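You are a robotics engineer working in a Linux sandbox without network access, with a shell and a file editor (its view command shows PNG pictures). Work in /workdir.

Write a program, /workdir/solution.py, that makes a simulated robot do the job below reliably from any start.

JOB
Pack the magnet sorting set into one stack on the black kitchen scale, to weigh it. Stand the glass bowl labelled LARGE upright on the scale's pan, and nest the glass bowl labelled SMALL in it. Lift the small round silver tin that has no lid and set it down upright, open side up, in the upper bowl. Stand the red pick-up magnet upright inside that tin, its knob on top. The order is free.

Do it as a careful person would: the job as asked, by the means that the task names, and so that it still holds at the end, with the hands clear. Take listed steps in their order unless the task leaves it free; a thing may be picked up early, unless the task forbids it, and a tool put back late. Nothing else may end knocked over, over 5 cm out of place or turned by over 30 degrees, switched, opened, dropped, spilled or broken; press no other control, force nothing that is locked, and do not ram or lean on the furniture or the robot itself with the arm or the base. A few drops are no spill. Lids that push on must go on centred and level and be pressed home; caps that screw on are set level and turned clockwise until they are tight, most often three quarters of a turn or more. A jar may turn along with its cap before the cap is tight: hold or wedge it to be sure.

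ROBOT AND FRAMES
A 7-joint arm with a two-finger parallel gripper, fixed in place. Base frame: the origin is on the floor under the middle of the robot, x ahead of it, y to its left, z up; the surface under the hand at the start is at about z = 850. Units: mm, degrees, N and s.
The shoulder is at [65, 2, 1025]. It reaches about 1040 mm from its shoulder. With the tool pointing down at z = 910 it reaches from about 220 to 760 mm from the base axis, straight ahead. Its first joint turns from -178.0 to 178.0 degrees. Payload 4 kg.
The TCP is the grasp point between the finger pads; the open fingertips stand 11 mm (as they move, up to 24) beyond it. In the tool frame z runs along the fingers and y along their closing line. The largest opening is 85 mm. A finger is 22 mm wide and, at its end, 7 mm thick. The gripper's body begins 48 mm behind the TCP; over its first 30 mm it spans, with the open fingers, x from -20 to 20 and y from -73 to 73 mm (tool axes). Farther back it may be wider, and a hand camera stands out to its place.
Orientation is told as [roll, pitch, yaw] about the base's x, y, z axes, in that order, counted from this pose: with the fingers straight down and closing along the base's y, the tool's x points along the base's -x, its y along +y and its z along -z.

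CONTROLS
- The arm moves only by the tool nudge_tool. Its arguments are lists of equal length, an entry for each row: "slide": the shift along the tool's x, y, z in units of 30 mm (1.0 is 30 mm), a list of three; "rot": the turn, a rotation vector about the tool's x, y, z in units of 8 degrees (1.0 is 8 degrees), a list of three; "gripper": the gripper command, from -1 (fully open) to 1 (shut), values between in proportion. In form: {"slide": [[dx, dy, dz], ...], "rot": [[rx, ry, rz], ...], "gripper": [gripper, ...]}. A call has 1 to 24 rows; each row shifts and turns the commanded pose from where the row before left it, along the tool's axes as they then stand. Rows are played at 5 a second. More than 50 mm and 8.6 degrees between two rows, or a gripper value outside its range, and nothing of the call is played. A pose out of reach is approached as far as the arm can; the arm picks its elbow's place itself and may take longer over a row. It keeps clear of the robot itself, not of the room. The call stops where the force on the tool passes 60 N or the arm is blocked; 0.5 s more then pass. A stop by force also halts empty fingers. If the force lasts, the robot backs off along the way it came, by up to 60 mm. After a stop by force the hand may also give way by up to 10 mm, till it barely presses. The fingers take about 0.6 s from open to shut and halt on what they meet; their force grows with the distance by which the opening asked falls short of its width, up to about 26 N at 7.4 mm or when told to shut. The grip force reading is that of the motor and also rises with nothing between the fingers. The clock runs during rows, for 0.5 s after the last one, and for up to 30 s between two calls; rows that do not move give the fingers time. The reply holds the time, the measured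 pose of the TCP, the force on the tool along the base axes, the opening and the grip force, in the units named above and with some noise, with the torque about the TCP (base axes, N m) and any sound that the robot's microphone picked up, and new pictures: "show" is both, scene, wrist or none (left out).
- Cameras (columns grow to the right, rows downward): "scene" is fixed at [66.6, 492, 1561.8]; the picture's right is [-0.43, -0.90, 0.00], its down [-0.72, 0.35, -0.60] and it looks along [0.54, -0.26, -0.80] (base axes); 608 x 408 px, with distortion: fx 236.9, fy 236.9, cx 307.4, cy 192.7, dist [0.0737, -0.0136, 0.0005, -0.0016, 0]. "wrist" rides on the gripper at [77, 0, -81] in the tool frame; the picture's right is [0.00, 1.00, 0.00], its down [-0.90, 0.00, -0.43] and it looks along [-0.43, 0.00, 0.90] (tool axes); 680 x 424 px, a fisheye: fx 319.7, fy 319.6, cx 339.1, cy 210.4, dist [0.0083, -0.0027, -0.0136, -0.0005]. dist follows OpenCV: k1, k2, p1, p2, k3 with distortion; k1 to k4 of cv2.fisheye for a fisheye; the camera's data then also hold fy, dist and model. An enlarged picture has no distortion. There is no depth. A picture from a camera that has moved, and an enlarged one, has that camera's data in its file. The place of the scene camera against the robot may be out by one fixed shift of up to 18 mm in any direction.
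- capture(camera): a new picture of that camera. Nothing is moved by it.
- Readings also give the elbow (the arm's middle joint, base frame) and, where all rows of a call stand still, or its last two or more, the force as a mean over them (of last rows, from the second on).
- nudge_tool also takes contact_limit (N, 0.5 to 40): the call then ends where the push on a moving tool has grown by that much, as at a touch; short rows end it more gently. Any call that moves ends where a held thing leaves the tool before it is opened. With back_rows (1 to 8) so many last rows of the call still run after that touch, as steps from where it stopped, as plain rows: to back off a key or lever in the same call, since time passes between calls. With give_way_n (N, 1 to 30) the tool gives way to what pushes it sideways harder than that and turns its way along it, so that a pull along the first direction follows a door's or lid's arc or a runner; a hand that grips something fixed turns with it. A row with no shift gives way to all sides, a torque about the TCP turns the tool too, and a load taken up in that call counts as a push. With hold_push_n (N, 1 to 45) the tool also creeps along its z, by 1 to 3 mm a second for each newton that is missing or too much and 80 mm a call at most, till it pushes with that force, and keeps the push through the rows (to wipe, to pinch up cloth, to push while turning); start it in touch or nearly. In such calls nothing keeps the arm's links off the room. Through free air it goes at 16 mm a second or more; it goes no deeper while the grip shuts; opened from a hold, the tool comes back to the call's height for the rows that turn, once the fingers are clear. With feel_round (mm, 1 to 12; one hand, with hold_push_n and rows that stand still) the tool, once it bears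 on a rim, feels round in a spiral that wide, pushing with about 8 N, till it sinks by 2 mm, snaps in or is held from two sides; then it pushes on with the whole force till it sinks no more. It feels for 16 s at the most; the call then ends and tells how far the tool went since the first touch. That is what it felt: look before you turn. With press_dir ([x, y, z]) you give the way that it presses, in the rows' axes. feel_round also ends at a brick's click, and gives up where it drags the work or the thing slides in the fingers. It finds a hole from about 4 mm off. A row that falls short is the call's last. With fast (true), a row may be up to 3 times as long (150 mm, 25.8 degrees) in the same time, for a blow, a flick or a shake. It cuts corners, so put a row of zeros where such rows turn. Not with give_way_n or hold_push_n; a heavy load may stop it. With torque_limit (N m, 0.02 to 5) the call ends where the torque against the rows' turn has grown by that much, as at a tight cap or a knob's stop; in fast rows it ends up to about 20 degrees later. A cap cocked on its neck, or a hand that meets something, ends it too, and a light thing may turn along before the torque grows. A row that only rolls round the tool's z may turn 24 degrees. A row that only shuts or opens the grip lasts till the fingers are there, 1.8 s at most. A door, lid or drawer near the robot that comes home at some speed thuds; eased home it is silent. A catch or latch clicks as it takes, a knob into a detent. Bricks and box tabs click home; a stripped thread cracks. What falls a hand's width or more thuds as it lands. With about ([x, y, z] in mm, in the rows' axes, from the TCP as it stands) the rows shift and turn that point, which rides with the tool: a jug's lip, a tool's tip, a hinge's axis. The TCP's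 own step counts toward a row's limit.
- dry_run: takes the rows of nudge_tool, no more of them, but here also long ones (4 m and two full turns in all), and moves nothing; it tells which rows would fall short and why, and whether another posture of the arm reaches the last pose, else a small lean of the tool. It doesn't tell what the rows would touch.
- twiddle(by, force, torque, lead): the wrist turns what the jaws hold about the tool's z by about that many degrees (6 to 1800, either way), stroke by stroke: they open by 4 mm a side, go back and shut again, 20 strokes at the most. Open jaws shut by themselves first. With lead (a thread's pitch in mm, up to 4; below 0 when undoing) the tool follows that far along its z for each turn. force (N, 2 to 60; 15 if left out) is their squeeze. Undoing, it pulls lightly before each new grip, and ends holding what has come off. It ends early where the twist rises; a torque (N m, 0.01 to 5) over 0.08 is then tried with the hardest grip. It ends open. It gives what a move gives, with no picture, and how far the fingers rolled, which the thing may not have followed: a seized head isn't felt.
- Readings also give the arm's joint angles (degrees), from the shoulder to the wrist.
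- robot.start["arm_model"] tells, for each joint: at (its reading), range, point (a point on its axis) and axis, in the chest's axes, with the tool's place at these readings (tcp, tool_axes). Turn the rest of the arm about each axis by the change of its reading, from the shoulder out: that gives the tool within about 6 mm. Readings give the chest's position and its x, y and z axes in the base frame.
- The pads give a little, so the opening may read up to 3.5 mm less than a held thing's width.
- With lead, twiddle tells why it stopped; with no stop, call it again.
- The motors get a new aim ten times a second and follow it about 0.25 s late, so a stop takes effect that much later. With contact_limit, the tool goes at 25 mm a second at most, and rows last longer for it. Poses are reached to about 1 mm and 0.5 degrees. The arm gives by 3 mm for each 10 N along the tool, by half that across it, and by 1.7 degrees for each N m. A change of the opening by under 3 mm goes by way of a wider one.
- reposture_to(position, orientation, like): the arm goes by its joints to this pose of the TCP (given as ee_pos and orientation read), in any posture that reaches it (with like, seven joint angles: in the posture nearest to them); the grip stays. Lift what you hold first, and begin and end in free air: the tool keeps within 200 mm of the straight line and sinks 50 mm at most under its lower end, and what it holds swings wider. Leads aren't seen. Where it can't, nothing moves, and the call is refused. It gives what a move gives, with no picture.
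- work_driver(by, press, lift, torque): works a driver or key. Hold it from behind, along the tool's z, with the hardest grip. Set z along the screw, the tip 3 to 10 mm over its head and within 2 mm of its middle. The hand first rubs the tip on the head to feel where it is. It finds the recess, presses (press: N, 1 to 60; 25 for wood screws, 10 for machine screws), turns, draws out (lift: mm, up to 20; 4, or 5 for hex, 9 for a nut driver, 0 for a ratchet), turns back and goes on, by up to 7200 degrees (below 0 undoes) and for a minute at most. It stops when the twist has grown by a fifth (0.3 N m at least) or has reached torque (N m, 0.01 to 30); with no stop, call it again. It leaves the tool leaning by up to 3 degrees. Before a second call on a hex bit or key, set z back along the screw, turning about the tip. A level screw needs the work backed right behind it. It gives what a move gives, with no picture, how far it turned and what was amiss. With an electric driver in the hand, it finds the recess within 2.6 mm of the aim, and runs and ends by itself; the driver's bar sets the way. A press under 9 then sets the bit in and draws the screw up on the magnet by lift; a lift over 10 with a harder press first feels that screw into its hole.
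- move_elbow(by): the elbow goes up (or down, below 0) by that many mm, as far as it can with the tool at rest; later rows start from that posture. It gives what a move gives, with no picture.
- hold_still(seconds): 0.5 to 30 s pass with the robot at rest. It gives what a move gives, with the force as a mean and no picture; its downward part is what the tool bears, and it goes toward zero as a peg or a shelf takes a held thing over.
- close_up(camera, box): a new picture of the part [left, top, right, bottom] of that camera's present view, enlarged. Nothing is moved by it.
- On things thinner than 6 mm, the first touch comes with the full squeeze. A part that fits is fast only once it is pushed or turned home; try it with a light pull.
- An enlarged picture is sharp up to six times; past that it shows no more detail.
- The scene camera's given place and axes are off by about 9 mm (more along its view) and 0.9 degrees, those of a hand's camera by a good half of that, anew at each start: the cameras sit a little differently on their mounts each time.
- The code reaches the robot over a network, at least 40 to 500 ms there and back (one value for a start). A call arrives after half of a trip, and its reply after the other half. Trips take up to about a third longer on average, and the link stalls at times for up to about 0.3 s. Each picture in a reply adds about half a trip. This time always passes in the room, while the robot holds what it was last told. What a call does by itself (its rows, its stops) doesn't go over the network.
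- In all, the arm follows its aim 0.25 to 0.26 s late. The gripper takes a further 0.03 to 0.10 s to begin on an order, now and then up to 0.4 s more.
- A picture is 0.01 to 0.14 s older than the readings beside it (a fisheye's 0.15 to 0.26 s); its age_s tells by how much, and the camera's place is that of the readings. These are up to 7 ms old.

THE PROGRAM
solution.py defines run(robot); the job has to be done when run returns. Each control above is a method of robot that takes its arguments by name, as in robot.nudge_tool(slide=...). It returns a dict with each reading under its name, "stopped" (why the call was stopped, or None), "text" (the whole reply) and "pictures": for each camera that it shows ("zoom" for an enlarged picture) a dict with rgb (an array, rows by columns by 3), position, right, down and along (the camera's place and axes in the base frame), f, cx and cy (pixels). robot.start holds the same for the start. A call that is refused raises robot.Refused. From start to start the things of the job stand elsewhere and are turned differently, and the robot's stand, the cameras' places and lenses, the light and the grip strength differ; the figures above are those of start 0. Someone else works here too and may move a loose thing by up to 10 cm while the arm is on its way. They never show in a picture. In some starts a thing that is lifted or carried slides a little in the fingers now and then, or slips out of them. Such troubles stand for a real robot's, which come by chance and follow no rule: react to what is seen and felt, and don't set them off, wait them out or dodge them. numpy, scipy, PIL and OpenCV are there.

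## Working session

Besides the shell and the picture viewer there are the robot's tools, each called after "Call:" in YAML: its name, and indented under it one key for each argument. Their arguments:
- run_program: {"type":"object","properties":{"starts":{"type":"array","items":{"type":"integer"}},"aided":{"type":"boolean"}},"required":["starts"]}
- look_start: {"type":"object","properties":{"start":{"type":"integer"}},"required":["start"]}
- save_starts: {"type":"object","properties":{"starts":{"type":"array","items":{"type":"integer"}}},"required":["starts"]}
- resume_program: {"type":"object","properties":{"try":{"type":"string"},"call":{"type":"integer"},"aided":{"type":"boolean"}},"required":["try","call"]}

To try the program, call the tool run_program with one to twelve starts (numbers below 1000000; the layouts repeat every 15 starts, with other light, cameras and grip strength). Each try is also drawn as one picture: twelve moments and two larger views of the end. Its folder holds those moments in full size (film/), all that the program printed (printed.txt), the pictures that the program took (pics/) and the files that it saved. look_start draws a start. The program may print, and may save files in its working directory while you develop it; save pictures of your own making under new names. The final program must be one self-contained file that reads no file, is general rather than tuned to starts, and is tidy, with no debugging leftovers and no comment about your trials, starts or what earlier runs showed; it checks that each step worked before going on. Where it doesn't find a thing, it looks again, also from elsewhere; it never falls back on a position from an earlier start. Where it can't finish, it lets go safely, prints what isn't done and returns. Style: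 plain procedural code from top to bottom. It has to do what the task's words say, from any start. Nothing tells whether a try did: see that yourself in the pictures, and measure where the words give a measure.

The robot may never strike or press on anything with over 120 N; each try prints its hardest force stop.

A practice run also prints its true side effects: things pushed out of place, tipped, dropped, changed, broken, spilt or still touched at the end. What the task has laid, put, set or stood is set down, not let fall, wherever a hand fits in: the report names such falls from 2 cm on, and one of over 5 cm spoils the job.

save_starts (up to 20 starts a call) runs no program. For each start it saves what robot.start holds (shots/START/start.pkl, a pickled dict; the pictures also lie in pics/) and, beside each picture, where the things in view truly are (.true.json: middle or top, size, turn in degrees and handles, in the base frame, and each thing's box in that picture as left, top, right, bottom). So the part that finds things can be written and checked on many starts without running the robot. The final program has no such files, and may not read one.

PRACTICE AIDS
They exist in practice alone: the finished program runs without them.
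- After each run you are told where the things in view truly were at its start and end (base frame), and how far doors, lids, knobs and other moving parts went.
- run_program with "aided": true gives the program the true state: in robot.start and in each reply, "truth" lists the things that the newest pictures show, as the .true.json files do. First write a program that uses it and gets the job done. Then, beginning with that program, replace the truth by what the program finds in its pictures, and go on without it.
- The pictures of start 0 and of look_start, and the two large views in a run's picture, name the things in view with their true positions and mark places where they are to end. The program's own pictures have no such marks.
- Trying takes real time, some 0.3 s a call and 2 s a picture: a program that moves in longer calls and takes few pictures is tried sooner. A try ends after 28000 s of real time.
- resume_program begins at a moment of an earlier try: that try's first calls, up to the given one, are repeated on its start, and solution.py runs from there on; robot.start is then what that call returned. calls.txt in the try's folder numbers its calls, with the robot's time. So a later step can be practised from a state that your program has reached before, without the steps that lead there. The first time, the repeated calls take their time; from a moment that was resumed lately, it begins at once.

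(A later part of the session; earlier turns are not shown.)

Call:
run_program:
  starts: [4,6,8,9,12,13]
  aided: true

```text
start 4: the program ran to its end; ended at 601 s after 517 calls; force stops 0; side effects: none; picture: runs/012_start4/film.png
truly, at the start (base frame, mm): glass bowl middle [731.0, 190.0, 890.0], turned -90.0 degrees; kitchen scale pan top [368.0, 365.0, 868.0], turned -90.0 degrees; glass bowl middle [499.0, -84.0, 890.0], turned -90.0 degrees; silver disc tin middle [562.0, 134.0, 871.0], turned -8.0 degrees; pick-up magnet middle [266.0, 227.0, 872.0], turned -154.0 degrees; plywood base board middle [619.0, 55.0, 856.0], turned -85.0 degrees; bend of the ribbon cable middle [723.0, -11.0, 870.0], turned to 0.0 degrees (shut -80.0, open 80.0); tied cable bundle middle [607.0, -182.0, 861.0], turned -90.0 degrees; bend of the ribbon cable middle [746.0, -70.0, 884.0], turned to 0.0 degrees (shut -80.0, open 80.0); kitchen scale tare button middle [264.0, 310.0, 869.0], slid to -0.0 (shut 0.0, open 2.0); kitchen scale middle [350.0, 365.0, 859.0], turned -90.0 degrees; bend of the ribbon cable middle [741.0, -125.0, 879.0], turned to 0.1 degrees (shut -80.0, open 80.0); bend of the ribbon cable middle [721.0, -173.0, 869.0], turned to 0.1 degrees (shut -80.0, open 80.0); bend of the ribbon cable middle [728.0, -212.0, 889.0], turned to -0.0 degrees (shut -80.0, open 80.0); red magnet lead middle [714.0, -205.0, 859.0]
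truly, at the end (base frame, mm): glass bowl middle [368.0, 361.0, 896.0], turned -63.0 degrees; kitchen scale pan top [368.0, 365.0, 868.0], turned -90.0 degrees; glass bowl middle [368.0, 361.0, 914.0], turned -31.0 degrees; silver disc tin middle [370.0, 357.0, 900.0], turned 33.0 degrees; pick-up magnet middle [371.0, 357.0, 918.0], turned -153.0 degrees; plywood base board middle [619.0, 55.0, 856.0], turned -85.0 degrees; kitchen scale tare button middle [264.0, 310.0, 869.0], slid to -0.0 (shut 0.0, open 2.0); kitchen scale middle [350.0, 365.0, 859.0], turned -90.0 degrees
truly, parts that move: bend of the ribbon cable turns from -80 (shut) to 80 (open) degrees: 0 at the start, 0 to 0 on the way, 0 at the end; bend of the ribbon cable turns from -80 (shut) to 80 (open) degrees: 0 at the start, 0 to 0 on the way, 0 at the end; kitchen scale tare button slides from 0 (shut) to 2 (open) mm: -0 at the start, -0 to -0 on the way, -0 at the end; bend of the ribbon cable turns from -80 (shut) to 80 (open) degrees: 0.1 at the start, 0.1 to 0.1 on the way, 0.1 at the end; bend of the ribbon cable turns from -80 (shut) to 80 (open) degrees: 0.1 at the start, 0.1 to 0.1 on the way, 0.1 at the end; bend of the ribbon cable turns from -80 (shut) to 80 (open) degrees: -0 at the start, -0 to -0 on the way, -0 at the end; bend of the ribbon cable turns from -80 (shut) to 80 (open) degrees: -0 at the start, -0 to -0 on the way, 0 at the end; blue binder clip jaw turns from 0 (shut) to 38 (open) degrees: -0 at the start, -0 to -0 on the way, -0 at the end
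The set stands in one stack on the scale.

start 6: the program ran to its end; ended at 587 s after 555 calls; force stops 0; side effects: none; picture: runs/012_start6/film.png
truly, at the start (base frame, mm): glass bowl middle [781.0, 290.0, 890.0], turned -90.0 degrees; kitchen scale pan top [418.0, 465.0, 868.0], turned -90.0 degrees; glass bowl middle [549.0, 16.0, 890.0], turned -90.0 degrees; silver disc tin middle [601.0, 205.0, 871.0], turned -110.0 degrees; pick-up magnet middle [292.0, 142.0, 872.0], turned 23.0 degrees; kitchen scale tare button middle [314.0, 410.0, 869.0], slid to -0.0 (shut 0.0, open 2.0); kitchen scale middle [400.0, 465.0, 859.0], turned -90.0 degrees; plywood base board middle [669.0, 155.0, 856.0], turned -85.0 degrees
truly, at the end (base frame, mm): glass bowl middle [419.0, 461.0, 896.0], turned -85.0 degrees; kitchen scale pan top [418.0, 465.0, 868.0], turned -90.0 degrees; glass bowl middle [549.0, 16.0, 890.0], turned -90.0 degrees; silver disc tin middle [601.0, 205.0, 871.0], turned -110.0 degrees; pick-up magnet middle [292.0, 142.0, 872.0], turned 23.0 degrees; plywood base board middle [669.0, 155.0, 856.0], turned -85.0 degrees; kitchen scale tare button middle [314.0, 410.0, 869.0], slid to -0.0 (shut 0.0, open 2.0)
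truly, parts that move: kitchen scale tare button slides from 0 (shut) to 2 (open) mm: -0 at the start, -0 to -0 on the way, -0 at the end; blue binder clip jaw turns from 0 (shut) to 38 (open) degrees: -0 at the start, -0 to -0 on the way, -0 at the end; blue binder clip lever turns from 0 (shut) to 160 (open) degrees: -0 at the start, -0 to -0 on the way, -0 at the end; blue binder clip lever turns from 0 (shut) to 160 (open) degrees: -0 at the start, -0 to -0 on the way, -0 at the end; cell tester test button slides from 0 (shut) to 5 (open) mm: -0 at the start, -0 to -0 on the way, -0 at the end; bend of the ribbon cable turns from -80 (shut) to 80 (open) degrees: 0 at the start, 0 to 0 on the way, 0 at the end; bend of the ribbon cable turns from -80 (shut) to 80 (open) degrees: 0 at the start, 0 to 0 on the way, 0 at the end; bend of the ribbon cable turns from -80 (shut) to 80 (open) degrees: 0.1 at the start, 0.1 to 0.1 on the way, 0.1 at the end
Not on the stack: LARGE, SMALL, tin, magnet

start 8: the program ran to its end; ended at 368 s after 178 calls; force stops 0; side effects: none; picture: runs/012_start8/film.png
truly, at the start (base frame, mm): glass bowl middle [731.0, -360.0, 890.0], turned -90.0 degrees; kitchen scale pan top [368.0, -185.0, 868.0], turned -90.0 degrees; glass bowl middle [499.0, -634.0, 890.0], turned -90.0 degrees; silver disc tin middle [541.0, -435.0, 871.0], turned 120.0 degrees; pick-up magnet middle [253.0, -404.0, 872.0], turned -137.0 degrees; kitchen scale middle [350.0, -185.0, 859.0], turned -90.0 degrees; kitchen scale tare button middle [264.0, -240.0, 869.0], slid to -0.0 (shut 0.0, open 2.0)
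truly, at the end (base frame, mm): glass bowl middle [365.0, -183.0, 896.0], turned -95.0 degrees; kitchen scale pan top [368.0, -185.0, 868.0], turned -90.0 degrees; glass bowl middle [499.0, -634.0, 890.0], turned -90.0 degrees; silver disc tin middle [541.0, -435.0, 871.0], turned 120.0 degrees; pick-up magnet middle [253.0, -404.0, 872.0], turned -137.0 degrees; cell tester test button middle [490.0, 194.0, 876.0], slid to -0.0 (shut 0.0, open 5.0); cell tester middle [469.0, 225.0, 862.0], turned -90.0 degrees; small binder clip jaw middle [626.0, 240.0, 870.0], turned to -0.0 degrees (shut 0.0, open 38.0); aa battery middle [437.0, 350.0, 857.0], turned -82.0 degrees; small binder clip middle [626.0, 240.0, 868.0], turned -90.0 degrees; steel parts dish middle [625.0, 235.0, 871.0], turned -90.0 degrees; aa battery middle [472.0, 355.0, 857.0], turned -95.0 degrees; aa battery middle [507.0, 345.0, 857.0], turned -78.0 degrees; small binder clip jaw middle [660.0, 231.0, 870.0], turned to -0.0 degrees (shut 0.0, open 38.0); small binder clip middle [659.0, 231.0, 868.0], turned -90.0 degrees; screw tin lid middle [580.0, 375.0, 867.0], turned -90.0 degrees
truly, parts that move: kitchen scale tare button slides from 0 (shut) to 2 (open) mm: -0 at the start, -0 to -0 on the way, -0 at the end; cell tester test button slides from 0 (shut) to 5 (open) mm: -0 at the start, -0 to -0 on the way, -0 at the end; small binder clip jaw turns from 0 (shut) to 38 (open) degrees: -0 at the start, -0 to -0 on the way, -0 at the end; small binder clip jaw turns from 0 (shut) to 38 (open) degrees: -0 at the start, -0 to -0 on the way, -0 at the end; small binder clip jaw turns from 0 (shut) to 38 (open) degrees: -0 at the start, -0 to -0 on the way, -0 at the end; blue binder clip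 jaw turns from 0 (shut) to 38 (open) degrees: -0 at the start, -0 to -0 on the way, -0 at the end; blue binder clip lever turns from 0 (shut) to 160 (open) degrees: -0 at the start, -0 to -0 on the way, -0 at the end; blue binder clip lever turns from 0 (shut) to 160 (open) degrees: -0 at the start, -0 to -0 on the way, -0 at the end
Could not find: SMALL
Not on the stack: SMALL, tin, magnet

start 9: the program ran to its end; ended at 581 s after 549 calls; force stops 0; side effects: none; picture: runs/012_start9/film.png
truly, at the start (base frame, mm): glass bowl middle [731.0, 240.0, 890.0], turned -90.0 degrees; kitchen scale pan top [368.0, 415.0, 868.0], turned -90.0 degrees; glass bowl middle [499.0, -34.0, 890.0], turned -90.0 degrees; silver disc tin middle [552.0, 140.0, 871.0], turned 37.0 degrees; pick-up magnet middle [252.0, 142.0, 872.0], turned 121.0 degrees; plywood base board middle [619.0, 105.0, 856.0], turned -85.0 degrees; kitchen scale tare button middle [264.0, 360.0, 869.0], slid to -0.0 (shut 0.0, open 2.0); kitchen scale middle [350.0, 415.0, 859.0], turned -90.0 degrees; bend of the ribbon cable middle [723.0, 39.0, 870.0], turned to 0.0 degrees (shut -80.0, open 80.0)
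truly, at the end (base frame, mm): glass bowl middle [369.0, 413.0, 896.0], turned -74.0 degrees; kitchen scale pan top [368.0, 415.0, 868.0], turned -90.0 degrees; glass bowl middle [499.0, -34.0, 890.0], turned -90.0 degrees; silver disc tin middle [552.0, 140.0, 871.0], turned 37.0 degrees; pick-up magnet middle [252.0, 142.0, 872.0], turned 121.0 degrees; plywood base board middle [619.0, 105.0, 856.0], turned -85.0 degrees; kitchen scale tare button middle [264.0, 360.0, 869.0], slid to -0.0 (shut 0.0, open 2.0); kitchen scale middle [350.0, 415.0, 859.0], turned -90.0 degrees
truly, parts that move: kitchen scale tare button slides from 0 (shut) to 2 (open) mm: -0 at the start, -0 to -0 on the way, -0 at the end; bend of the ribbon cable turns from -80 (shut) to 80 (open) degrees: 0 at the start, 0 to 0 on the way, -0 at the end; bend of the ribbon cable turns from -80 (shut) to 80 (open) degrees: 0 at the start, 0 to 0 on the way, 0 at the end; bend of the ribbon cable turns from -80 (shut) to 80 (open) degrees: 0 at the start, 0 to 0 on the way, 0 at the end; bend of the ribbon cable turns from -80 (shut) to 80 (open) degrees: 0.1 at the start, 0.1 to 0.1 on the way, 0.1 at the end; bend of the ribbon cable turns from -80 (shut) to 80 (open) degrees: 0.1 at the start, 0.1 to 0.1 on the way, 0.1 at the end; bend of the ribbon cable turns from -80 (shut) to 80 (open) degrees: -0 at the start, -0 to -0 on the way, -0 at the end; blue binder clip jaw turns from 0 (shut) to 38 (open) degrees: -0 at the start, -0 to -0 on the way, -0 at the end
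Not on the stack: LARGE, SMALL, tin, magnet

start 12: the program ran to its end; ended at 261 s after 183 calls; force stops 0; side effects: none; picture: runs/012_start12/film.png
truly, at the start (base frame, mm): glass bowl middle [781.0, 240.0, 890.0], turned -90.0 degrees; kitchen scale pan top [418.0, 415.0, 868.0], turned -90.0 degrees; glass bowl middle [549.0, -34.0, 890.0], turned -90.0 degrees; silver disc tin middle [595.0, 194.0, 871.0], turned 126.0 degrees; pick-up magnet middle [456.0, -6.0, 872.0], turned -54.0 degrees; kitchen scale tare button middle [314.0, 360.0, 869.0], slid to -0.0 (shut 0.0, open 2.0); kitchen scale middle [400.0, 415.0, 859.0], turned -90.0 degrees
truly, at the end (base frame, mm): glass bowl middle [419.0, 414.0, 896.0], turned -71.0 degrees; kitchen scale pan top [418.0, 415.0, 868.0], turned -90.0 degrees; glass bowl middle [419.0, 414.0, 910.0], turned -48.0 degrees; silver disc tin middle [595.0, 194.0, 871.0], turned 126.0 degrees; pick-up magnet middle [456.0, -6.0, 872.0], turned -54.0 degrees; kitchen scale tare button middle [314.0, 360.0, 869.0], slid to -0.0 (shut 0.0, open 2.0); plywood base board middle [669.0, 105.0, 856.0], turned -85.0 degrees; kitchen scale middle [400.0, 415.0, 859.0], turned -90.0 degrees
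truly, parts that move: kitchen scale tare button slides from 0 (shut) to 2 (open) mm: -0 at the start, -0 to -0 on the way, -0 at the end; blue binder clip jaw turns from 0 (shut) to 38 (open) degrees: -0 at the start, -0 to -0 on the way, -0 at the end; blue binder clip lever turns from 0 (shut) to 160 (open) degrees: -0 at the start, -0 to -0 on the way, -0 at the end; cell tester test button slides from 0 (shut) to 5 (open) mm: -0 at the start, -0 to -0 on the way, -0 at the end; bend of the ribbon cable turns from -80 (shut) to 80 (open) degrees: 0 at the start, 0 to 0 on the way, 0 at the end; bend of the ribbon cable turns from -80 (shut) to 80 (open) degrees: 0 at the start, 0 to 0 on the way, 0 at the end; bend of the ribbon cable turns from -80 (shut) to 80 (open) degrees: 0.1 at the start, 0.1 to 0.1 on the way, 0.1 at the end; bend of the ribbon cable turns from -80 (shut) to 80 (open) degrees: 0.1 at the start, 0.1 to 0.1 on the way, 0.1 at the end
Could not find: LARGE
Not on the stack: LARGE, SMALL, tin, magnet

start 13: the program ran to its end; ended at 686 s after 525 calls; force stops 0; side effects: none; picture: runs/012_start13/film.png
truly, at the start (base frame, mm): glass bowl middle [731.0, 291.0, 890.0], turned -90.0 degrees; kitchen scale pan top [368.0, 465.0, 868.0], turned -90.0 degrees; glass bowl middle [499.0, 16.0, 890.0], turned -90.0 degrees; silver disc tin middle [541.0, 249.0, 871.0], turned 101.0 degrees; pick-up magnet middle [285.0, 264.0, 872.0], turned -139.0 degrees; kitchen scale tare button middle [264.0, 410.0, 869.0], slid to -0.0 (shut 0.0, open 2.0); kitchen scale middle [350.0, 465.0, 859.0], turned -90.0 degrees
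truly, at the end (base frame, mm): glass bowl middle [368.0, 461.0, 896.0], turned -79.0 degrees; kitchen scale pan top [368.0, 465.0, 868.0], turned -90.0 degrees; glass bowl middle [368.0, 461.0, 910.0], turned -34.0 degrees; silver disc tin middle [541.0, 249.0, 871.0], turned 101.0 degrees; pick-up magnet middle [285.0, 264.0, 872.0], turned -139.0 degrees; plywood base board middle [619.0, 155.0, 856.0], turned -85.0 degrees; bend of the ribbon cable middle [723.0, 89.0, 870.0], turned to 0.0 degrees (shut -80.0, open 80.0); tied cable bundle middle [607.0, -82.0, 861.0], turned -90.0 degrees
truly, parts that move: kitchen scale tare button slides from 0 (shut) to 2 (open) mm: -0 at the start, -0 to -0 on the way, -0 at the end; bend of the ribbon cable turns from -80 (shut) to 80 (open) degrees: 0 at the start, 0 to 0 on the way, 0 at the end; bend of the ribbon cable turns from -80 (shut) to 80 (open) degrees: -0 at the start, -0 to -0 on the way, -0 at the end; bend of the ribbon cable turns from -80 (shut) to 80 (open) degrees: 0 at the start, 0 to 0 on the way, 0 at the end; bend of the ribbon cable turns from -80 (shut) to 80 (open) degrees: 0.1 at the start, 0.1 to 0.1 on the way, 0.1 at the end; bend of the ribbon cable turns from -80 (shut) to 80 (open) degrees: 0.1 at the start, 0.1 to 0.1 on the way, 0.1 at the end; bend of the ribbon cable turns from -80 (shut) to 80 (open) degrees: 0 at the start, 0 to 0 on the way, 0 at the end; bend of the ribbon cable turns from -80 (shut) to 80 (open) degrees: 0 at the start, 0 to 0 on the way, 0 at the end
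Could not find: LARGE
Not on the stack: LARGE, SMALL, tin, magnet
```

```bash
cd /workdir/dev; wc -l *.py; cat job.py
```

```text
  159 aided1.py
   78 base.py
    9 build.py
    8 calib_all.py
  201 cam.py
   26 data.py
   80 dbg.py
  600 job.py
   26 kin.py
   11 mont.py
  110 rings.py
    6 show.py
   11 t1.py
   18 t10.py
   39 t11.py
   17 t12.py
    7 t13.py
   16 t14.py
   16 t15.py
   13 t16.py
    5 t2.py
   35 t3.py
   16 t4.py
   26 t5.py
   13 t6.py
    8 t7.py
   14 t8.py
   21 t9.py
   19 t_ring.py
  227 things.py
    8 uniq.py
 1843 total
from things import *

DOWN = np.diag([-1.0, 1.0, -1.0])
WRIST_BEHIND_TCP, WRIST_REACH = 309.5, 710.0
CAMERA_IN_TOOL = np.array([77.0, 0.0, -81.0])
CLEAR_Z = DESK + 160
STACK = ["LARGE", "SMALL", "tin", "magnet"]
BOWLS = STACK[:2]
# A thing's pose is the centre of its rim (the magnet's: of its foot) and its axis.
#   below, above: how far it reaches from that centre    radius, swept: its radius without and with the fingers
#   wall, lean: where and at what slant it is gripped    overlap: how far the fingers reach down it
#   open, held, loose: openings before, in and after the grip    zoom: radius of a close-up
#   slide, swing: the least shift and turn in the fingers that a picture can tell
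BOWL = {"below": 55, "above": 1, "radius": 53, "swept": 75, "wall": 50.8, "lean": 13,
        "open": 30, "held": (2, 10), "loose": 20, "zoom": 70, "slide": 6, "swing": 5}
SHAPES = {
    "LARGE": dict(BOWL, overlap=24),
    "SMALL": dict(BOWL, overlap=21),
    "tin": {"below": 18.7, "above": 0.3, "radius": 20, "swept": 45, "wall": 0, "lean": 0, "overlap": 12,
            "open": 60, "held": (34, 44), "loose": 47, "zoom": 38, "slide": 4, "swing": 8},
    "magnet": {"below": 0, "above": 45, "radius": 13, "swept": 30, "wall": 0, "lean": 0, "overlap": 18,
               "open": 46, "held": (15, 25), "loose": 34, "zoom": 42, "slide": 3, "swing": 6},
}
# x, y, z, yaw and pitch of the hand
CENTRAL_VIEWS = [(430, 120, 1200, 90, 0), (430, 220, 1220, 90, -22), (480, 0, 1220, 180, 22),
                 (430, -220, 1220, -90, -22), (430, -50, 1200, -90, 0), (430, 150, 1200, -90, 10)]
OUTER_VIEWS = [(480, -480, 1055, -120, 0), (480, 480, 1055, -60, 0), (330, -280, 1060, -130, 0),
               (330, 280, 1060, -50, 0), (600, -150, 1080, -100, 0), (600, 200, 1080, -75, 0)]


# ---------------------------------------------------------------- moving the hand

def note(reply):
    """Keep the readings of a reply."""
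    state["tcp"] = np.array(reply["ee_pos"], float)
    state["tool"] = Rotation.from_euler("xyz", reply["orientation"], degrees=True).as_matrix() @ DOWN
    state["opening"] = reply["grip_width"]
    return reply


def heading(point):
    return float(np.degrees(np.arctan2(point[1] - SHOULDER[1], point[0] - SHOULDER[0])))


def level_way(angle):
    return np.array([np.cos(np.radians(angle)), np.sin(np.radians(angle)), 0.0])


def leaning(toward, lean):
    """The unit vector that leans from straight up toward a heading."""
    return np.cos(np.radians(lean)) * UP + np.sin(np.radians(lean)) * level_way(toward)


def hand(back, yaw):
    """Tool axes, from the way from the fingers back to the wrist and the yaw."""
    return tipping(back) @ turn([0, 0, yaw]) @ DOWN


def yaw_of(position, tool):
    """The tool's yaw, counted so that it never runs through the last joint's stop."""
    flat = tipping(-tool[:, 2]).T @ tool @ DOWN
    return heading(position) + (np.degrees(np.arctan2(flat[1, 0], flat[0, 0])) - heading(position)) % 360


def in_reach(position, tool):
    return np.linalg.norm(position - WRIST_BEHIND_TCP * tool[:, 2] - SHOULDER) < WRIST_REACH


def glide(robot, position, tool, step, **options):
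    """Move in a straight line; false if the move was stopped."""
    start, last = state["tcp"], (state["tcp"], state["tool"])
    backs, yaws = (-state["tool"][:, 2], -tool[:, 2]), (yaw_of(*last), yaw_of(position, tool))
    swing = abs(yaws[1] - yaws[0]) + angle_between(*backs)
    count = int(np.ceil(max(np.linalg.norm(position - start) / step, swing / min(7.5, 2 + step / 5), 1)))
    slides, turns = [], []
    for t in np.arange(1, count + 1) / count:
        pose = start + t * (position - start), hand(unit((1 - t) * backs[0] + t * backs[1]), (1 - t) * yaws[0] + t * yaws[1])
        slides.append((last[1].T @ (pose[0] - last[0]) / 30).tolist())
        turns.append((Rotation.from_matrix(last[1].T @ pose[1]).as_rotvec(degrees=True) / 8).tolist())
        last = pose
    for k in range(0, count, 24):
        rows = slides[k:k + 24]
        if note(robot.nudge_tool(slide=rows, rot=turns[k:k + 24], gripper=[state["grip"]] * len(rows), **options))["stopped"]:
            return False
    return True


def move(robot, position, tool=None, step=40, within=6.0, **options):
    """Move and correct; true if the TCP got there."""
    tool = state["tool"] if tool is None else tool
    for _ in range(3):
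        if not glide(robot, position, tool, step, **options):
            return False
        if np.linalg.norm(state["tcp"] - position) < within:
            return True
    return np.linalg.norm(state["tcp"] - position) < within + 2


def reposture(robot, position, tool):
    """Go to a pose with the elbow up and the joints far from their stops."""
    like = [heading(position), 15, 0, 75, 0, 90, yaw_of(position, tool) - heading(position) - 180]
    orientation = Rotation.from_matrix(tool @ DOWN).as_euler("xyz", degrees=True)
    try:
        note(robot.reposture_to(position=position.tolist(), orientation=orientation.tolist(), like=like))
    except robot.Refused:
        return False
    return True


def rise(robot):
    """Draw the empty hand back along its fingers, then up till it clears all things of the set."""
    if state["tcp"][2] < CLEAR_Z - 50:
        move(robot, state["tcp"] - 30 * state["tool"][:, 2], step=15)
    if state["tcp"][2] < CLEAR_Z - 10:
        above = np.r_[state["tcp"][:2], CLEAR_Z]
        while not in_reach(above, state["tool"]):
            above = above - 5 * level_way(heading(above))
        move(robot, above)


def fly(robot, position, tool):
    """Take the empty hand to a pose well above the desk."""
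    rise(robot)
    return move(robot, position, tool) or reposture(robot, position, tool)


def set_grip(robot, width):
    """Open the fingers to a width; 0 shuts them with the full force."""
    state["grip"] = float(np.clip(1 - width / 42.7, -1, 1))
    note(robot.nudge_tool(slide=[[0, 0, 0]], rot=[[0, 0, 0]], gripper=[state["grip"]]))


def view_pose(view):
    x, y, z, yaw, pitch = view
    return np.array([x, y, z], float), hand(leaning(yaw, pitch), yaw)


def look_pose(point, distance, lean=0, twist=0):
    """The hand pointing at a point from a distance, leaning as far as the reach demands."""
    for more in range(0, 45, 3):
        back = leaning(heading(point), -lean - more)
        position = point + distance * back
        tool = hand(back, heading(point) - 90 + twist)
        if in_reach(position + 8 * UP, tool):
            break
    return position, tool


# ---------------------------------------------------------------- taking pictures

def with_hand(pic):
    return dict(pic, tcp=state["tcp"], tool=state["tool"], opening=state["opening"])


def snap(robot):
    """A picture of the hand camera, taken once the arm has settled."""
    reply = note(robot.nudge_tool(slide=[[0, 0, 0]], rot=[[0, 0, 0]], gripper=[state["grip"]], show="wrist"))
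    return with_hand(reply["pictures"]["wrist"])


def enlarged(robot, pic, point, radius):
    """A close-up of what lies within a radius of a point; the picture itself if the point is out of view."""
    size = np.array(pic["rgb"].shape[1::-1])
    middle = project(pic, point)
    half = max(20.0, radius * pic["f"] / np.linalg.norm(point - camera_pose(pic)[0]))
    if np.any(middle < 0) or np.any(middle > size):
        return pic
    box = np.r_[np.maximum(middle - half, 0), np.minimum(middle + half, size)]
    return with_hand(robot.close_up(camera="wrist", box=box.astype(int).tolist())["pictures"]["zoom"])


def close_view(robot, pic, name, thing):
    shape = SHAPES[name]
    return enlarged(robot, pic, thing["centre"] + thing["axis"] * shape["above"] / 2, shape["zoom"])


def survey(robot):
    """Look over the desk, and learn the camera's seat and colours from those pictures."""
    set_grip(robot, 90)
    reposture(robot, *view_pose(CENTRAL_VIEWS[0]))
    state["survey"] = []
    for view in CENTRAL_VIEWS:
        fly(robot, *view_pose(view))
        state["survey"].append(snap(robot))
    calibrate(state["survey"])
    learn_colour_cast(state["survey"])


# ---------------------------------------------------------------- finding things

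def ring_of(name):
    return TIN_RING if name == "tin" else BOWL_RING


def refit(pic, name, thing, reach=6, heights=(0,), tilts=(), least=0.55):
    """Measure a thing anew that is expected near a known pose; None if it isn't seen there."""
    if name == "magnet":
        middle = project(pic, thing["centre"] + 28 * thing["axis"])
        blobs = sorted(red_blobs(pic), key=lambda blob: np.linalg.norm(blob[0] - middle))[:1]
        fits = [fit_magnet(pic, outline, thing["centre"], thing["axis"], [0.1] * 5) for _, outline in blobs]
    else:
        axes = [tipping(thing["axis"]) @ axis for axis in leaning_axes(*tilts)]
        guesses = search_ring(pic, ring_of(name), thing["centre"], reach, thing["centre"][2] + np.array(heights), axes, 2)
        fits = [fit_ring(pic, ring_of(name), centre, axis) for _, centre, axis in guesses]
    fits = [fit for fit in fits if fit["quality"] > least and apart(fit["centre"], thing["centre"]) < reach + 4
            and min(heights) - 6 < fit["centre"][2] - thing["centre"][2] < max(heights) + 6]
    return max(fits, key=lambda fit: fit["quality"], default=None)


def rough_fits(pic, name, near):
    """Poses of things like this one within a hand's breadth or so of a point, the best first."""
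    if name == "magnet":
        fits = magnets_in(pic, near, 150)
    else:
        heights = DESK + SHAPES[name]["below"] + np.array([0, 6, 12, 18, 27, 36, 44])
        fits = []
        for axes in ([UP], leaning_axes(12, 24)):
            if not any(fit["quality"] > 0.8 for fit in fits):
                guesses = search_ring(pic, ring_of(name), near, 125, heights, axes, 4)
                fits += [fit_ring(pic, ring_of(name), centre, axis) for _, centre, axis in guesses]
                fits = [fit for fit in fits if not is_other_bowl(name, fit)]
    return sorted([fit for fit in fits if fit["quality"] > 0.45], key=lambda fit: -fit["quality"])


def is_other_bowl(name, fit):
    other = known.get({"LARGE": "SMALL", "SMALL": "LARGE"}.get(name))
    return other is not None and np.linalg.norm(other["centre"] - fit["centre"]) < 7


def word_on(robot, pic, bowl):
    """The word on a bowl's label; if it can't be read from here, the label is looked at face on."""
    for last_try in (False, True):
        scores, way = read_label(pic, bowl)
        word = max(scores, key=scores.get)
        if scores[word] > 0.68 and scores[word] - min(scores.values()) > 0.12:
            return word
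        if not last_try:
            camera_side = np.degrees(np.arctan2(-way[1], -way[0]))
            twist = (camera_side + 180 - heading(bowl["centre"])) % 360 - 270
            fly(robot, *look_pose(bowl["centre"], 100, twist=np.clip(twist, -240, 60)))
            pic = close_view(robot, snap(robot), "LARGE", bowl)
    return None


def inspect(robot, name, place):
    """Look closely at and around a place; true if the thing is there, and then its pose is known."""
    if name == "scale":
        return inspect_scale(robot, place)
    for _ in range(3):
        fly(robot, *look_pose(np.r_[place[:2], DESK + 50], 125, lean=10 if name in BOWLS else 0))
        pic = snap(robot)
        fits = rough_fits(pic, name, place)
        if not fits or apart(fits[0]["centre"], place) < 30:
            break
        place = fits[0]["centre"]
    for rough in fits[:2]:
        zoom = close_view(robot, pic, name, rough)
        fit = refit(zoom, name, rough, heights=(-6, 0, 6), least=0.7)
        if fit is None:
            continue
        if tilt_of(fit["axis"]) < 5:
            fit["axis"] = UP
        if name in BOWLS:
            other = "SMALL" if name == "LARGE" else "LARGE"
            word = word_on(robot, zoom, fit)
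            if word == other and other not in state["done"]:
                known[other] = fit
            if word == other or (word is None and other not in known):
                return False
        known[name] = fit
        return True
    return False


def see_scale(pic, near, least=0.6):
    """Update the pan's place from a picture; true if the scale is seen near a point."""
    score, middle, way = scale_score(pic)
    if score < least or apart(middle, near) > 140:
        return False
    known["scale"] = {"centre": pan_middle(pic, middle, way), "axis": UP}
    return True


def inspect_scale(robot, place):
    for _ in range(2):
        fly(robot, *look_pose(np.r_[place[:2], PAN], 185))
        if not see_scale(snap(robot), place):
            return False
        if apart(known["scale"]["centre"], place) < 35:
            break
        place = known["scale"]["centre"]
    return True


def find(robot, name):
    """Look where a thing was last seen, then where the survey suggests, then over the desk from all sides."""
    if name in known and inspect(robot, name, known[name]["centre"]):
        return True
    last = known.pop(name, None)
    if last is None and any(inspect(robot, name, place) for place in sightings(name, state["survey"])):
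        return True
    near = (last or known.get("scale") or {"centre": state["tcp"]})["centre"]
    tried = []
    for view in sorted(CENTRAL_VIEWS + OUTER_VIEWS, key=lambda view: apart(view, near)):
        fly(robot, *view_pose(view))
        for place in sightings(name, [snap(robot)]):
            if sum(apart(place, other) < 30 for other in tried) < 2:
                tried.append(place)
                if inspect(robot, name, place):
                    return True
    return False


# ---------------------------------------------------------------- picking up

def obstacles(name):
    """The other things of the set as upright cylinders: middle, radius and top."""
    found = []
    for other in STACK:
        if other != name and other in known:
            thing, shape = known[other], SHAPES[other]
            slant = np.sin(np.radians(min(tilt_of(thing["axis"]), 90)))
            middle = thing["centre"] + thing["axis"] * shape["above"] / 2
            top = max(thing["centre"][2], (thing["centre"] + shape["above"] * thing["axis"])[2]) + slant * shape["radius"]
            found.append((middle, shape["radius"] + slant * shape["above"] / 2, top))
    return found


def grasp_pose(name, thing, azimuth, lean):
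    """The hand on a thing: across the tin or the magnet's knob, or astride a bowl's wall, closing along the azimuth."""
    shape, axis = SHAPES[name], thing["axis"]
    tool = tipping(axis) @ hand(leaning(azimuth, -lean), azimuth - 90)
    point = thing["centre"] + shape["above"] * axis - shape["wall"] * tipping(axis) @ level_way(azimuth)
    return point + tool[:, 2] * (shape["overlap"] - tip_length(shape["held"][1] - 4)), tool


def hand_clearance(name, position, tool, opening):
    """The least gap between the fingers and the other things."""
    half, tip = opening / 2, tip_length(opening)
    outline = [(half + 8, tip), (half + 14, tip - 25), (half + 26, tip - 36), (half / 2 + 56, -46)]
    points = position + np.array([(x, side * y, z) for x in (-13, 13) for side in (-1, 1) for y, z in outline]) @ tool.T
    gaps = [max(apart(point, middle) - radius, point[2] - top) for point in points for middle, radius, top in obstacles(name)]
    return min(gaps, default=100.0)


def choose_grasp(name, thing, avoid=()):
    """The azimuth and lean of a grasp that is in reach, clear of other things and easy on the arm."""
    def cost(grasp):
        position, tool = grasp_pose(name, thing, *grasp)
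        reached = in_reach(position, tool) and in_reach(position - 45 * tool[:, 2], tool)
        return (abs(grasp[0] - ahead) + 6 * grasp[1] + 2 * tilt_of(-tool[:, 2]) + 1000 * (not reached)
                + 12 * max(0.0, 15 - hand_clearance(name, position, tool, SHAPES[name]["open"]))
                + sum(60 * (abs(grasp[0] - azimuth) < 20) for azimuth in avoid))

    ahead = heading(thing["centre"])
    leans = (13, 20, 28) if name in BOWLS else (0,)
    return min([(ahead + twist, lean) for twist in range(-135, 61, 15) for lean in leans], key=cost)


def holds(name):
    low, high = SHAPES[name]["held"]
    return low < state["opening"] < high


def take_as_held(name, centre, axis):
    """Keep a thing's pose in the tool's axes; across the pads it has no play."""
    lean = np.radians(SHAPES[name]["lean"])
    along = np.cos(lean) * unit(axis[[0, 2]])
    state["held"] = {"centre": np.array([centre[0], SHAPES[name]["wall"] * np.cos(lean), centre[2]]),
                     "axis": np.array([along[0], np.sin(lean), along[1]])}


def still_there(robot, name):
    """Look whether a thing lies where it is believed to."""
    fit = refit(close_view(robot, snap(robot), name, known[name]), name, known[name])
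    return fit is not None and np.linalg.norm(fit["centre"] - known[name]["centre"]) < 6


def pick(robot, name):
    """Go down to a thing that has just been found and grip it; true if it is in the fingers."""
    grasp = choose_grasp(name, known[name], state["missed"][name])
    position, tool = grasp_pose(name, known[name], *grasp)
    set_grip(robot, SHAPES[name]["open"])
    rise(robot)
    if not move(robot, position - 45 * tool[:, 2], tool, step=25, within=1.5) or not still_there(robot, name):
        return False
    if not move(robot, position, tool, step=5, within=1.0, contact_limit=4):
        state["missed"][name].append(grasp[0])
        return False
    if not still_there(robot, name):
        return False
    snug_position, snug_tool = grasp_pose(name, known[name], grasp[0], SHAPES[name]["lean"])
    take_as_held(name, (known[name]["centre"] - snug_position) @ snug_tool + (position - state["tcp"]) @ tool,
                 known[name]["axis"] @ snug_tool)
    set_grip(robot, 0)
    if not holds(name):
        state["missed"][name].append(grasp[0])
        let_go(robot, name)
        return False
    return True


# ---------------------------------------------------------------- carrying and setting down

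def held_pose():
    """Where the held thing is now."""
    return {"centre": state["tcp"] + state["tool"] @ state["held"]["centre"], "axis": state["tool"] @ state["held"]["axis"]}


def foot_of(name, thing):
    return thing["centre"] - SHAPES[name]["below"] * thing["axis"]


def upright_pose(name, foot, twist=0):
    """The pose of the hand that makes the held thing stand upright on this point."""
    tool = hand(UP, heading(foot) - 90 + twist)
    tool = tipping(tool @ state["held"]["axis"]).T @ tool
    return foot + SHAPES[name]["below"] * UP - tool @ state["held"]["centre"], tool


def carry_height(name, start, end):
    """How high a thing's foot has to be to pass over all that lies along a straight way."""
    way = np.linspace(start, end, 60)
    tops = [top for middle, radius, top in obstacles(name)
            if min(apart(point, middle) for point in way) < radius + SHAPES[name]["swept"] + 12]
    return max([PAN + 6] + tops) + 12


def carry(robot, name, goal):
    """Carry the held thing over a point: no higher than needed, so it goes up to the stack's height only next to it."""
    start = foot_of(name, held_pose())
    stand_off = BOWL["radius"] + SHAPES[name]["swept"] + 16
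    stops = [goal + (start - goal) * stand_off / apart(start, goal)] if apart(start, goal) > stand_off + 20 else []
    for stop in stops + [goal]:
        foot = foot_of(name, held_pose())
        height = max(carry_height(name, foot, stop) + 0.4 * tilt_of(held_pose()["axis"]), foot[2])
        if height > foot[2] + 2 and not (glide(robot, state["tcp"] + (height - foot[2]) * UP, state["tool"], 10) and holds(name)):
            return False
        if not (glide(robot, *upright_pose(name, np.r_[stop[:2], height]), 20) and holds(name)):
            return False
    return True


def track_held(robot, pic, name):
    """Measure how the held thing lies in the fingers, and take that over if it has slid."""
    expected = held_pose()
    fit = refit(close_view(robot, pic, name, expected), name, expected, 12, (-12, -8, -4, 0, 4), (8, 16))
    if fit is None:
        return
    before = state["held"]
    take_as_held(name, (fit["centre"] - state["tcp"]) @ state["tool"], fit["axis"] @ state["tool"])
    if (np.linalg.norm(state["held"]["centre"] - before["centre"]) < SHAPES[name]["slide"]
            and angle_between(state["held"]["axis"], before["axis"]) < SHAPES[name]["swing"]):
        state["held"] = before


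def seat_of(name):
    """Where a thing's foot is to stand on the stack."""
    under = known[(["scale"] + STACK)[STACK.index(name)]]
    return under["centre"] + {"LARGE": 0, "SMALL": -40, "tin": -49.5, "magnet": -14.5}[name] * under["axis"]


def base_unmoved(robot, pic, name):
    """Whether the thing on which the held one is to stand is still seen in its place."""
    if name == "LARGE":
        return see_scale(pic, known["scale"]["centre"], least=0.4)
    under = STACK[STACK.index(name) - 1]
    fit = refit(close_view(robot, pic, under, known[under]), under, known[under], least=0.4)
    if fit is not None and under == "tin":
        known[under] = dict(known[under], centre=np.r_[fit["centre"][:2], known[under]["centre"][2]])
    return fit is not None


def lower(robot, name, seat):
    """Lower the held thing till it touches; gives how far above its seat that was."""
    position, tool = upright_pose(name, seat)
    depth = position[2] - 45
    if name == "SMALL" and apart(seat, known["LARGE"]["centre"]) < 20:
        fingertip = min(tool[2] @ [x, -10, tip_length(0)] for x in (-11, 11))
        depth = max(depth, known["LARGE"]["centre"][2] + 3 - fingertip)
    glide(robot, np.r_[position[:2], depth], tool, 2, contact_limit=3)
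    return state["tcp"][2] - max(position[2], depth)


def let_go(robot, name):
    """Open the fingers just enough and draw them away."""
    known[name] = held_pose()
    state["held"] = None
    set_grip(robot, SHAPES[name]["loose"])
    rise(robot)


def set_down(robot, name, foot):
    """Set the held thing down on a free place."""
    if carry(robot, name, foot) and move(robot, *upright_pose(name, foot + 14 * UP), step=10):
        lower(robot, name, foot)


def put_on_stack(robot, name):
    """Carry the held thing to the stack and set it down there; it goes back to its old place if that can't be done."""
    origin = foot_of(name, held_pose())
    if not carry(robot, name, seat_of(name)):
        return
    pic = snap(robot)
    if holds(name) and base_unmoved(robot, pic, name):
        for _ in range(3):
            track_held(robot, pic, name)
            height = max(foot_of(name, held_pose())[2], seat_of(name)[2] + 22)
            move(robot, *upright_pose(name, np.r_[seat_of(name)[:2], height]), step=15, within=1.5)
            move(robot, *upright_pose(name, seat_of(name) + 22 * UP), step=10, within=1.5, contact_limit=4)
            pic = snap(robot)
            if not holds(name):
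                return
            track_held(robot, pic, name)
            if name == "magnet":
                base_unmoved(robot, pic, name)
            move(robot, *upright_pose(name, seat_of(name) + 21 * UP), step=5, within=0.8, contact_limit=4)
            if lower(robot, name, seat_of(name)) < (4.5 if name == "magnet" else 9) or not holds(name):
                return
            move(robot, state["tcp"] + 25 * UP, step=10)
            pic = snap(robot)
    if holds(name):
        set_down(robot, name, origin)


# ---------------------------------------------------------------- the job

def check_bowls(robot):
    """Look straight down on the pan, where the two rims show apart; gives the bowls that stand there as they should."""
    set_grip(robot, 90)
    for looked_for_scale in (False, True):
        pan = known["scale"]["centre"]
        tool = hand(leaning(heading(pan) - 90, 14), heading(pan) - 90)
        fly(robot, pan + 235 * UP - tool @ CAMERA_IN_TOOL, tool)
        zoom = enlarged(robot, snap(robot), pan + 65 * UP, 90)
        if "LARGE" in state["done"]:
            upper = refit(zoom, "SMALL", dict(known["LARGE"], centre=known["LARGE"]["centre"] + 16 * UP), 3, (-2, 2), least=0.6)
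            if upper is not None and tilt_of(upper["axis"]) < 9:
                known["SMALL"] = {"centre": np.r_[known["LARGE"]["centre"][:2], upper["centre"][2]], "axis": UP}
                return BOWLS
        lower_bowl = refit(zoom, "LARGE", {"centre": pan + 55 * UP, "axis": UP}, 35)
        if lower_bowl is not None and tilt_of(lower_bowl["axis"]) < 9:
            known["LARGE"] = {"centre": np.r_[lower_bowl["centre"][:2], PAN + 55], "axis": UP}
            return BOWLS[:1]
        if looked_for_scale or not find(robot, "scale") or apart(known["scale"]["centre"], pan) < 15:
            return []


def check_contents(robot):
    """Look into the upper bowl; gives the tin and the magnet, as far as they stand there as they should."""
    seat = seat_of("tin")
    fly(robot, *look_pose(seat, 135))
    zoom = enlarged(robot, snap(robot), seat + 25 * UP, 42)
    tin = refit(zoom, "tin", {"centre": seat + SHAPES["tin"]["below"] * UP, "axis": UP}, 8, (-3, 0, 3))
    if tin is None or tilt_of(tin["axis"]) > 9:
        return []
    known["tin"] = dict(tin, axis=UP)
    magnet = refit(zoom, "magnet", {"centre": seat_of("magnet"), "axis": UP}, 3)
    if magnet is None or tilt_of(magnet["axis"]) > 9:
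        return ["tin"]
    known["magnet"] = magnet
    return ["tin", "magnet"]


def check_stack(robot, name):
    """After a thing has left the hand, note what stands on the scale; a tin at its right height vouches for the bowls."""
    contents = [] if name in BOWLS else check_contents(robot)
    state["done"] = BOWLS + contents if contents else check_bowls(robot)


def build_stack(robot):
    survey(robot)
    if not find(robot, "scale"):
        return
    for name in STACK[::-1]:
        if name not in known:
            find(robot, name)
    for _ in range(16):
        if len(state["done"]) == len(STACK):
            return
        name = STACK[len(state["done"])]
        if not find(robot, name):
            print(f"Could not find: {name}")
            return
        if pick(robot, name):
            put_on_stack(robot, name)
            if not holds(name):
                print(f"Slipped out of the fingers: {name}")
            let_go(robot, name)
            check_stack(robot, name)


def run(robot):
    known.clear()
    state.update(mount=np.zeros(6), grip=-1.0, held=None, done=[], missed={name: [] for name in STACK})
    note(robot.start)
    build_stack(robot)
    fly(robot, *view_pose(CENTRAL_VIEWS[-1]))
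    missing = STACK[len(state["done"]):]
    print("Not on the stack: " + ", ".join(missing) if missing else "The set stands in one stack on the scale.")
```

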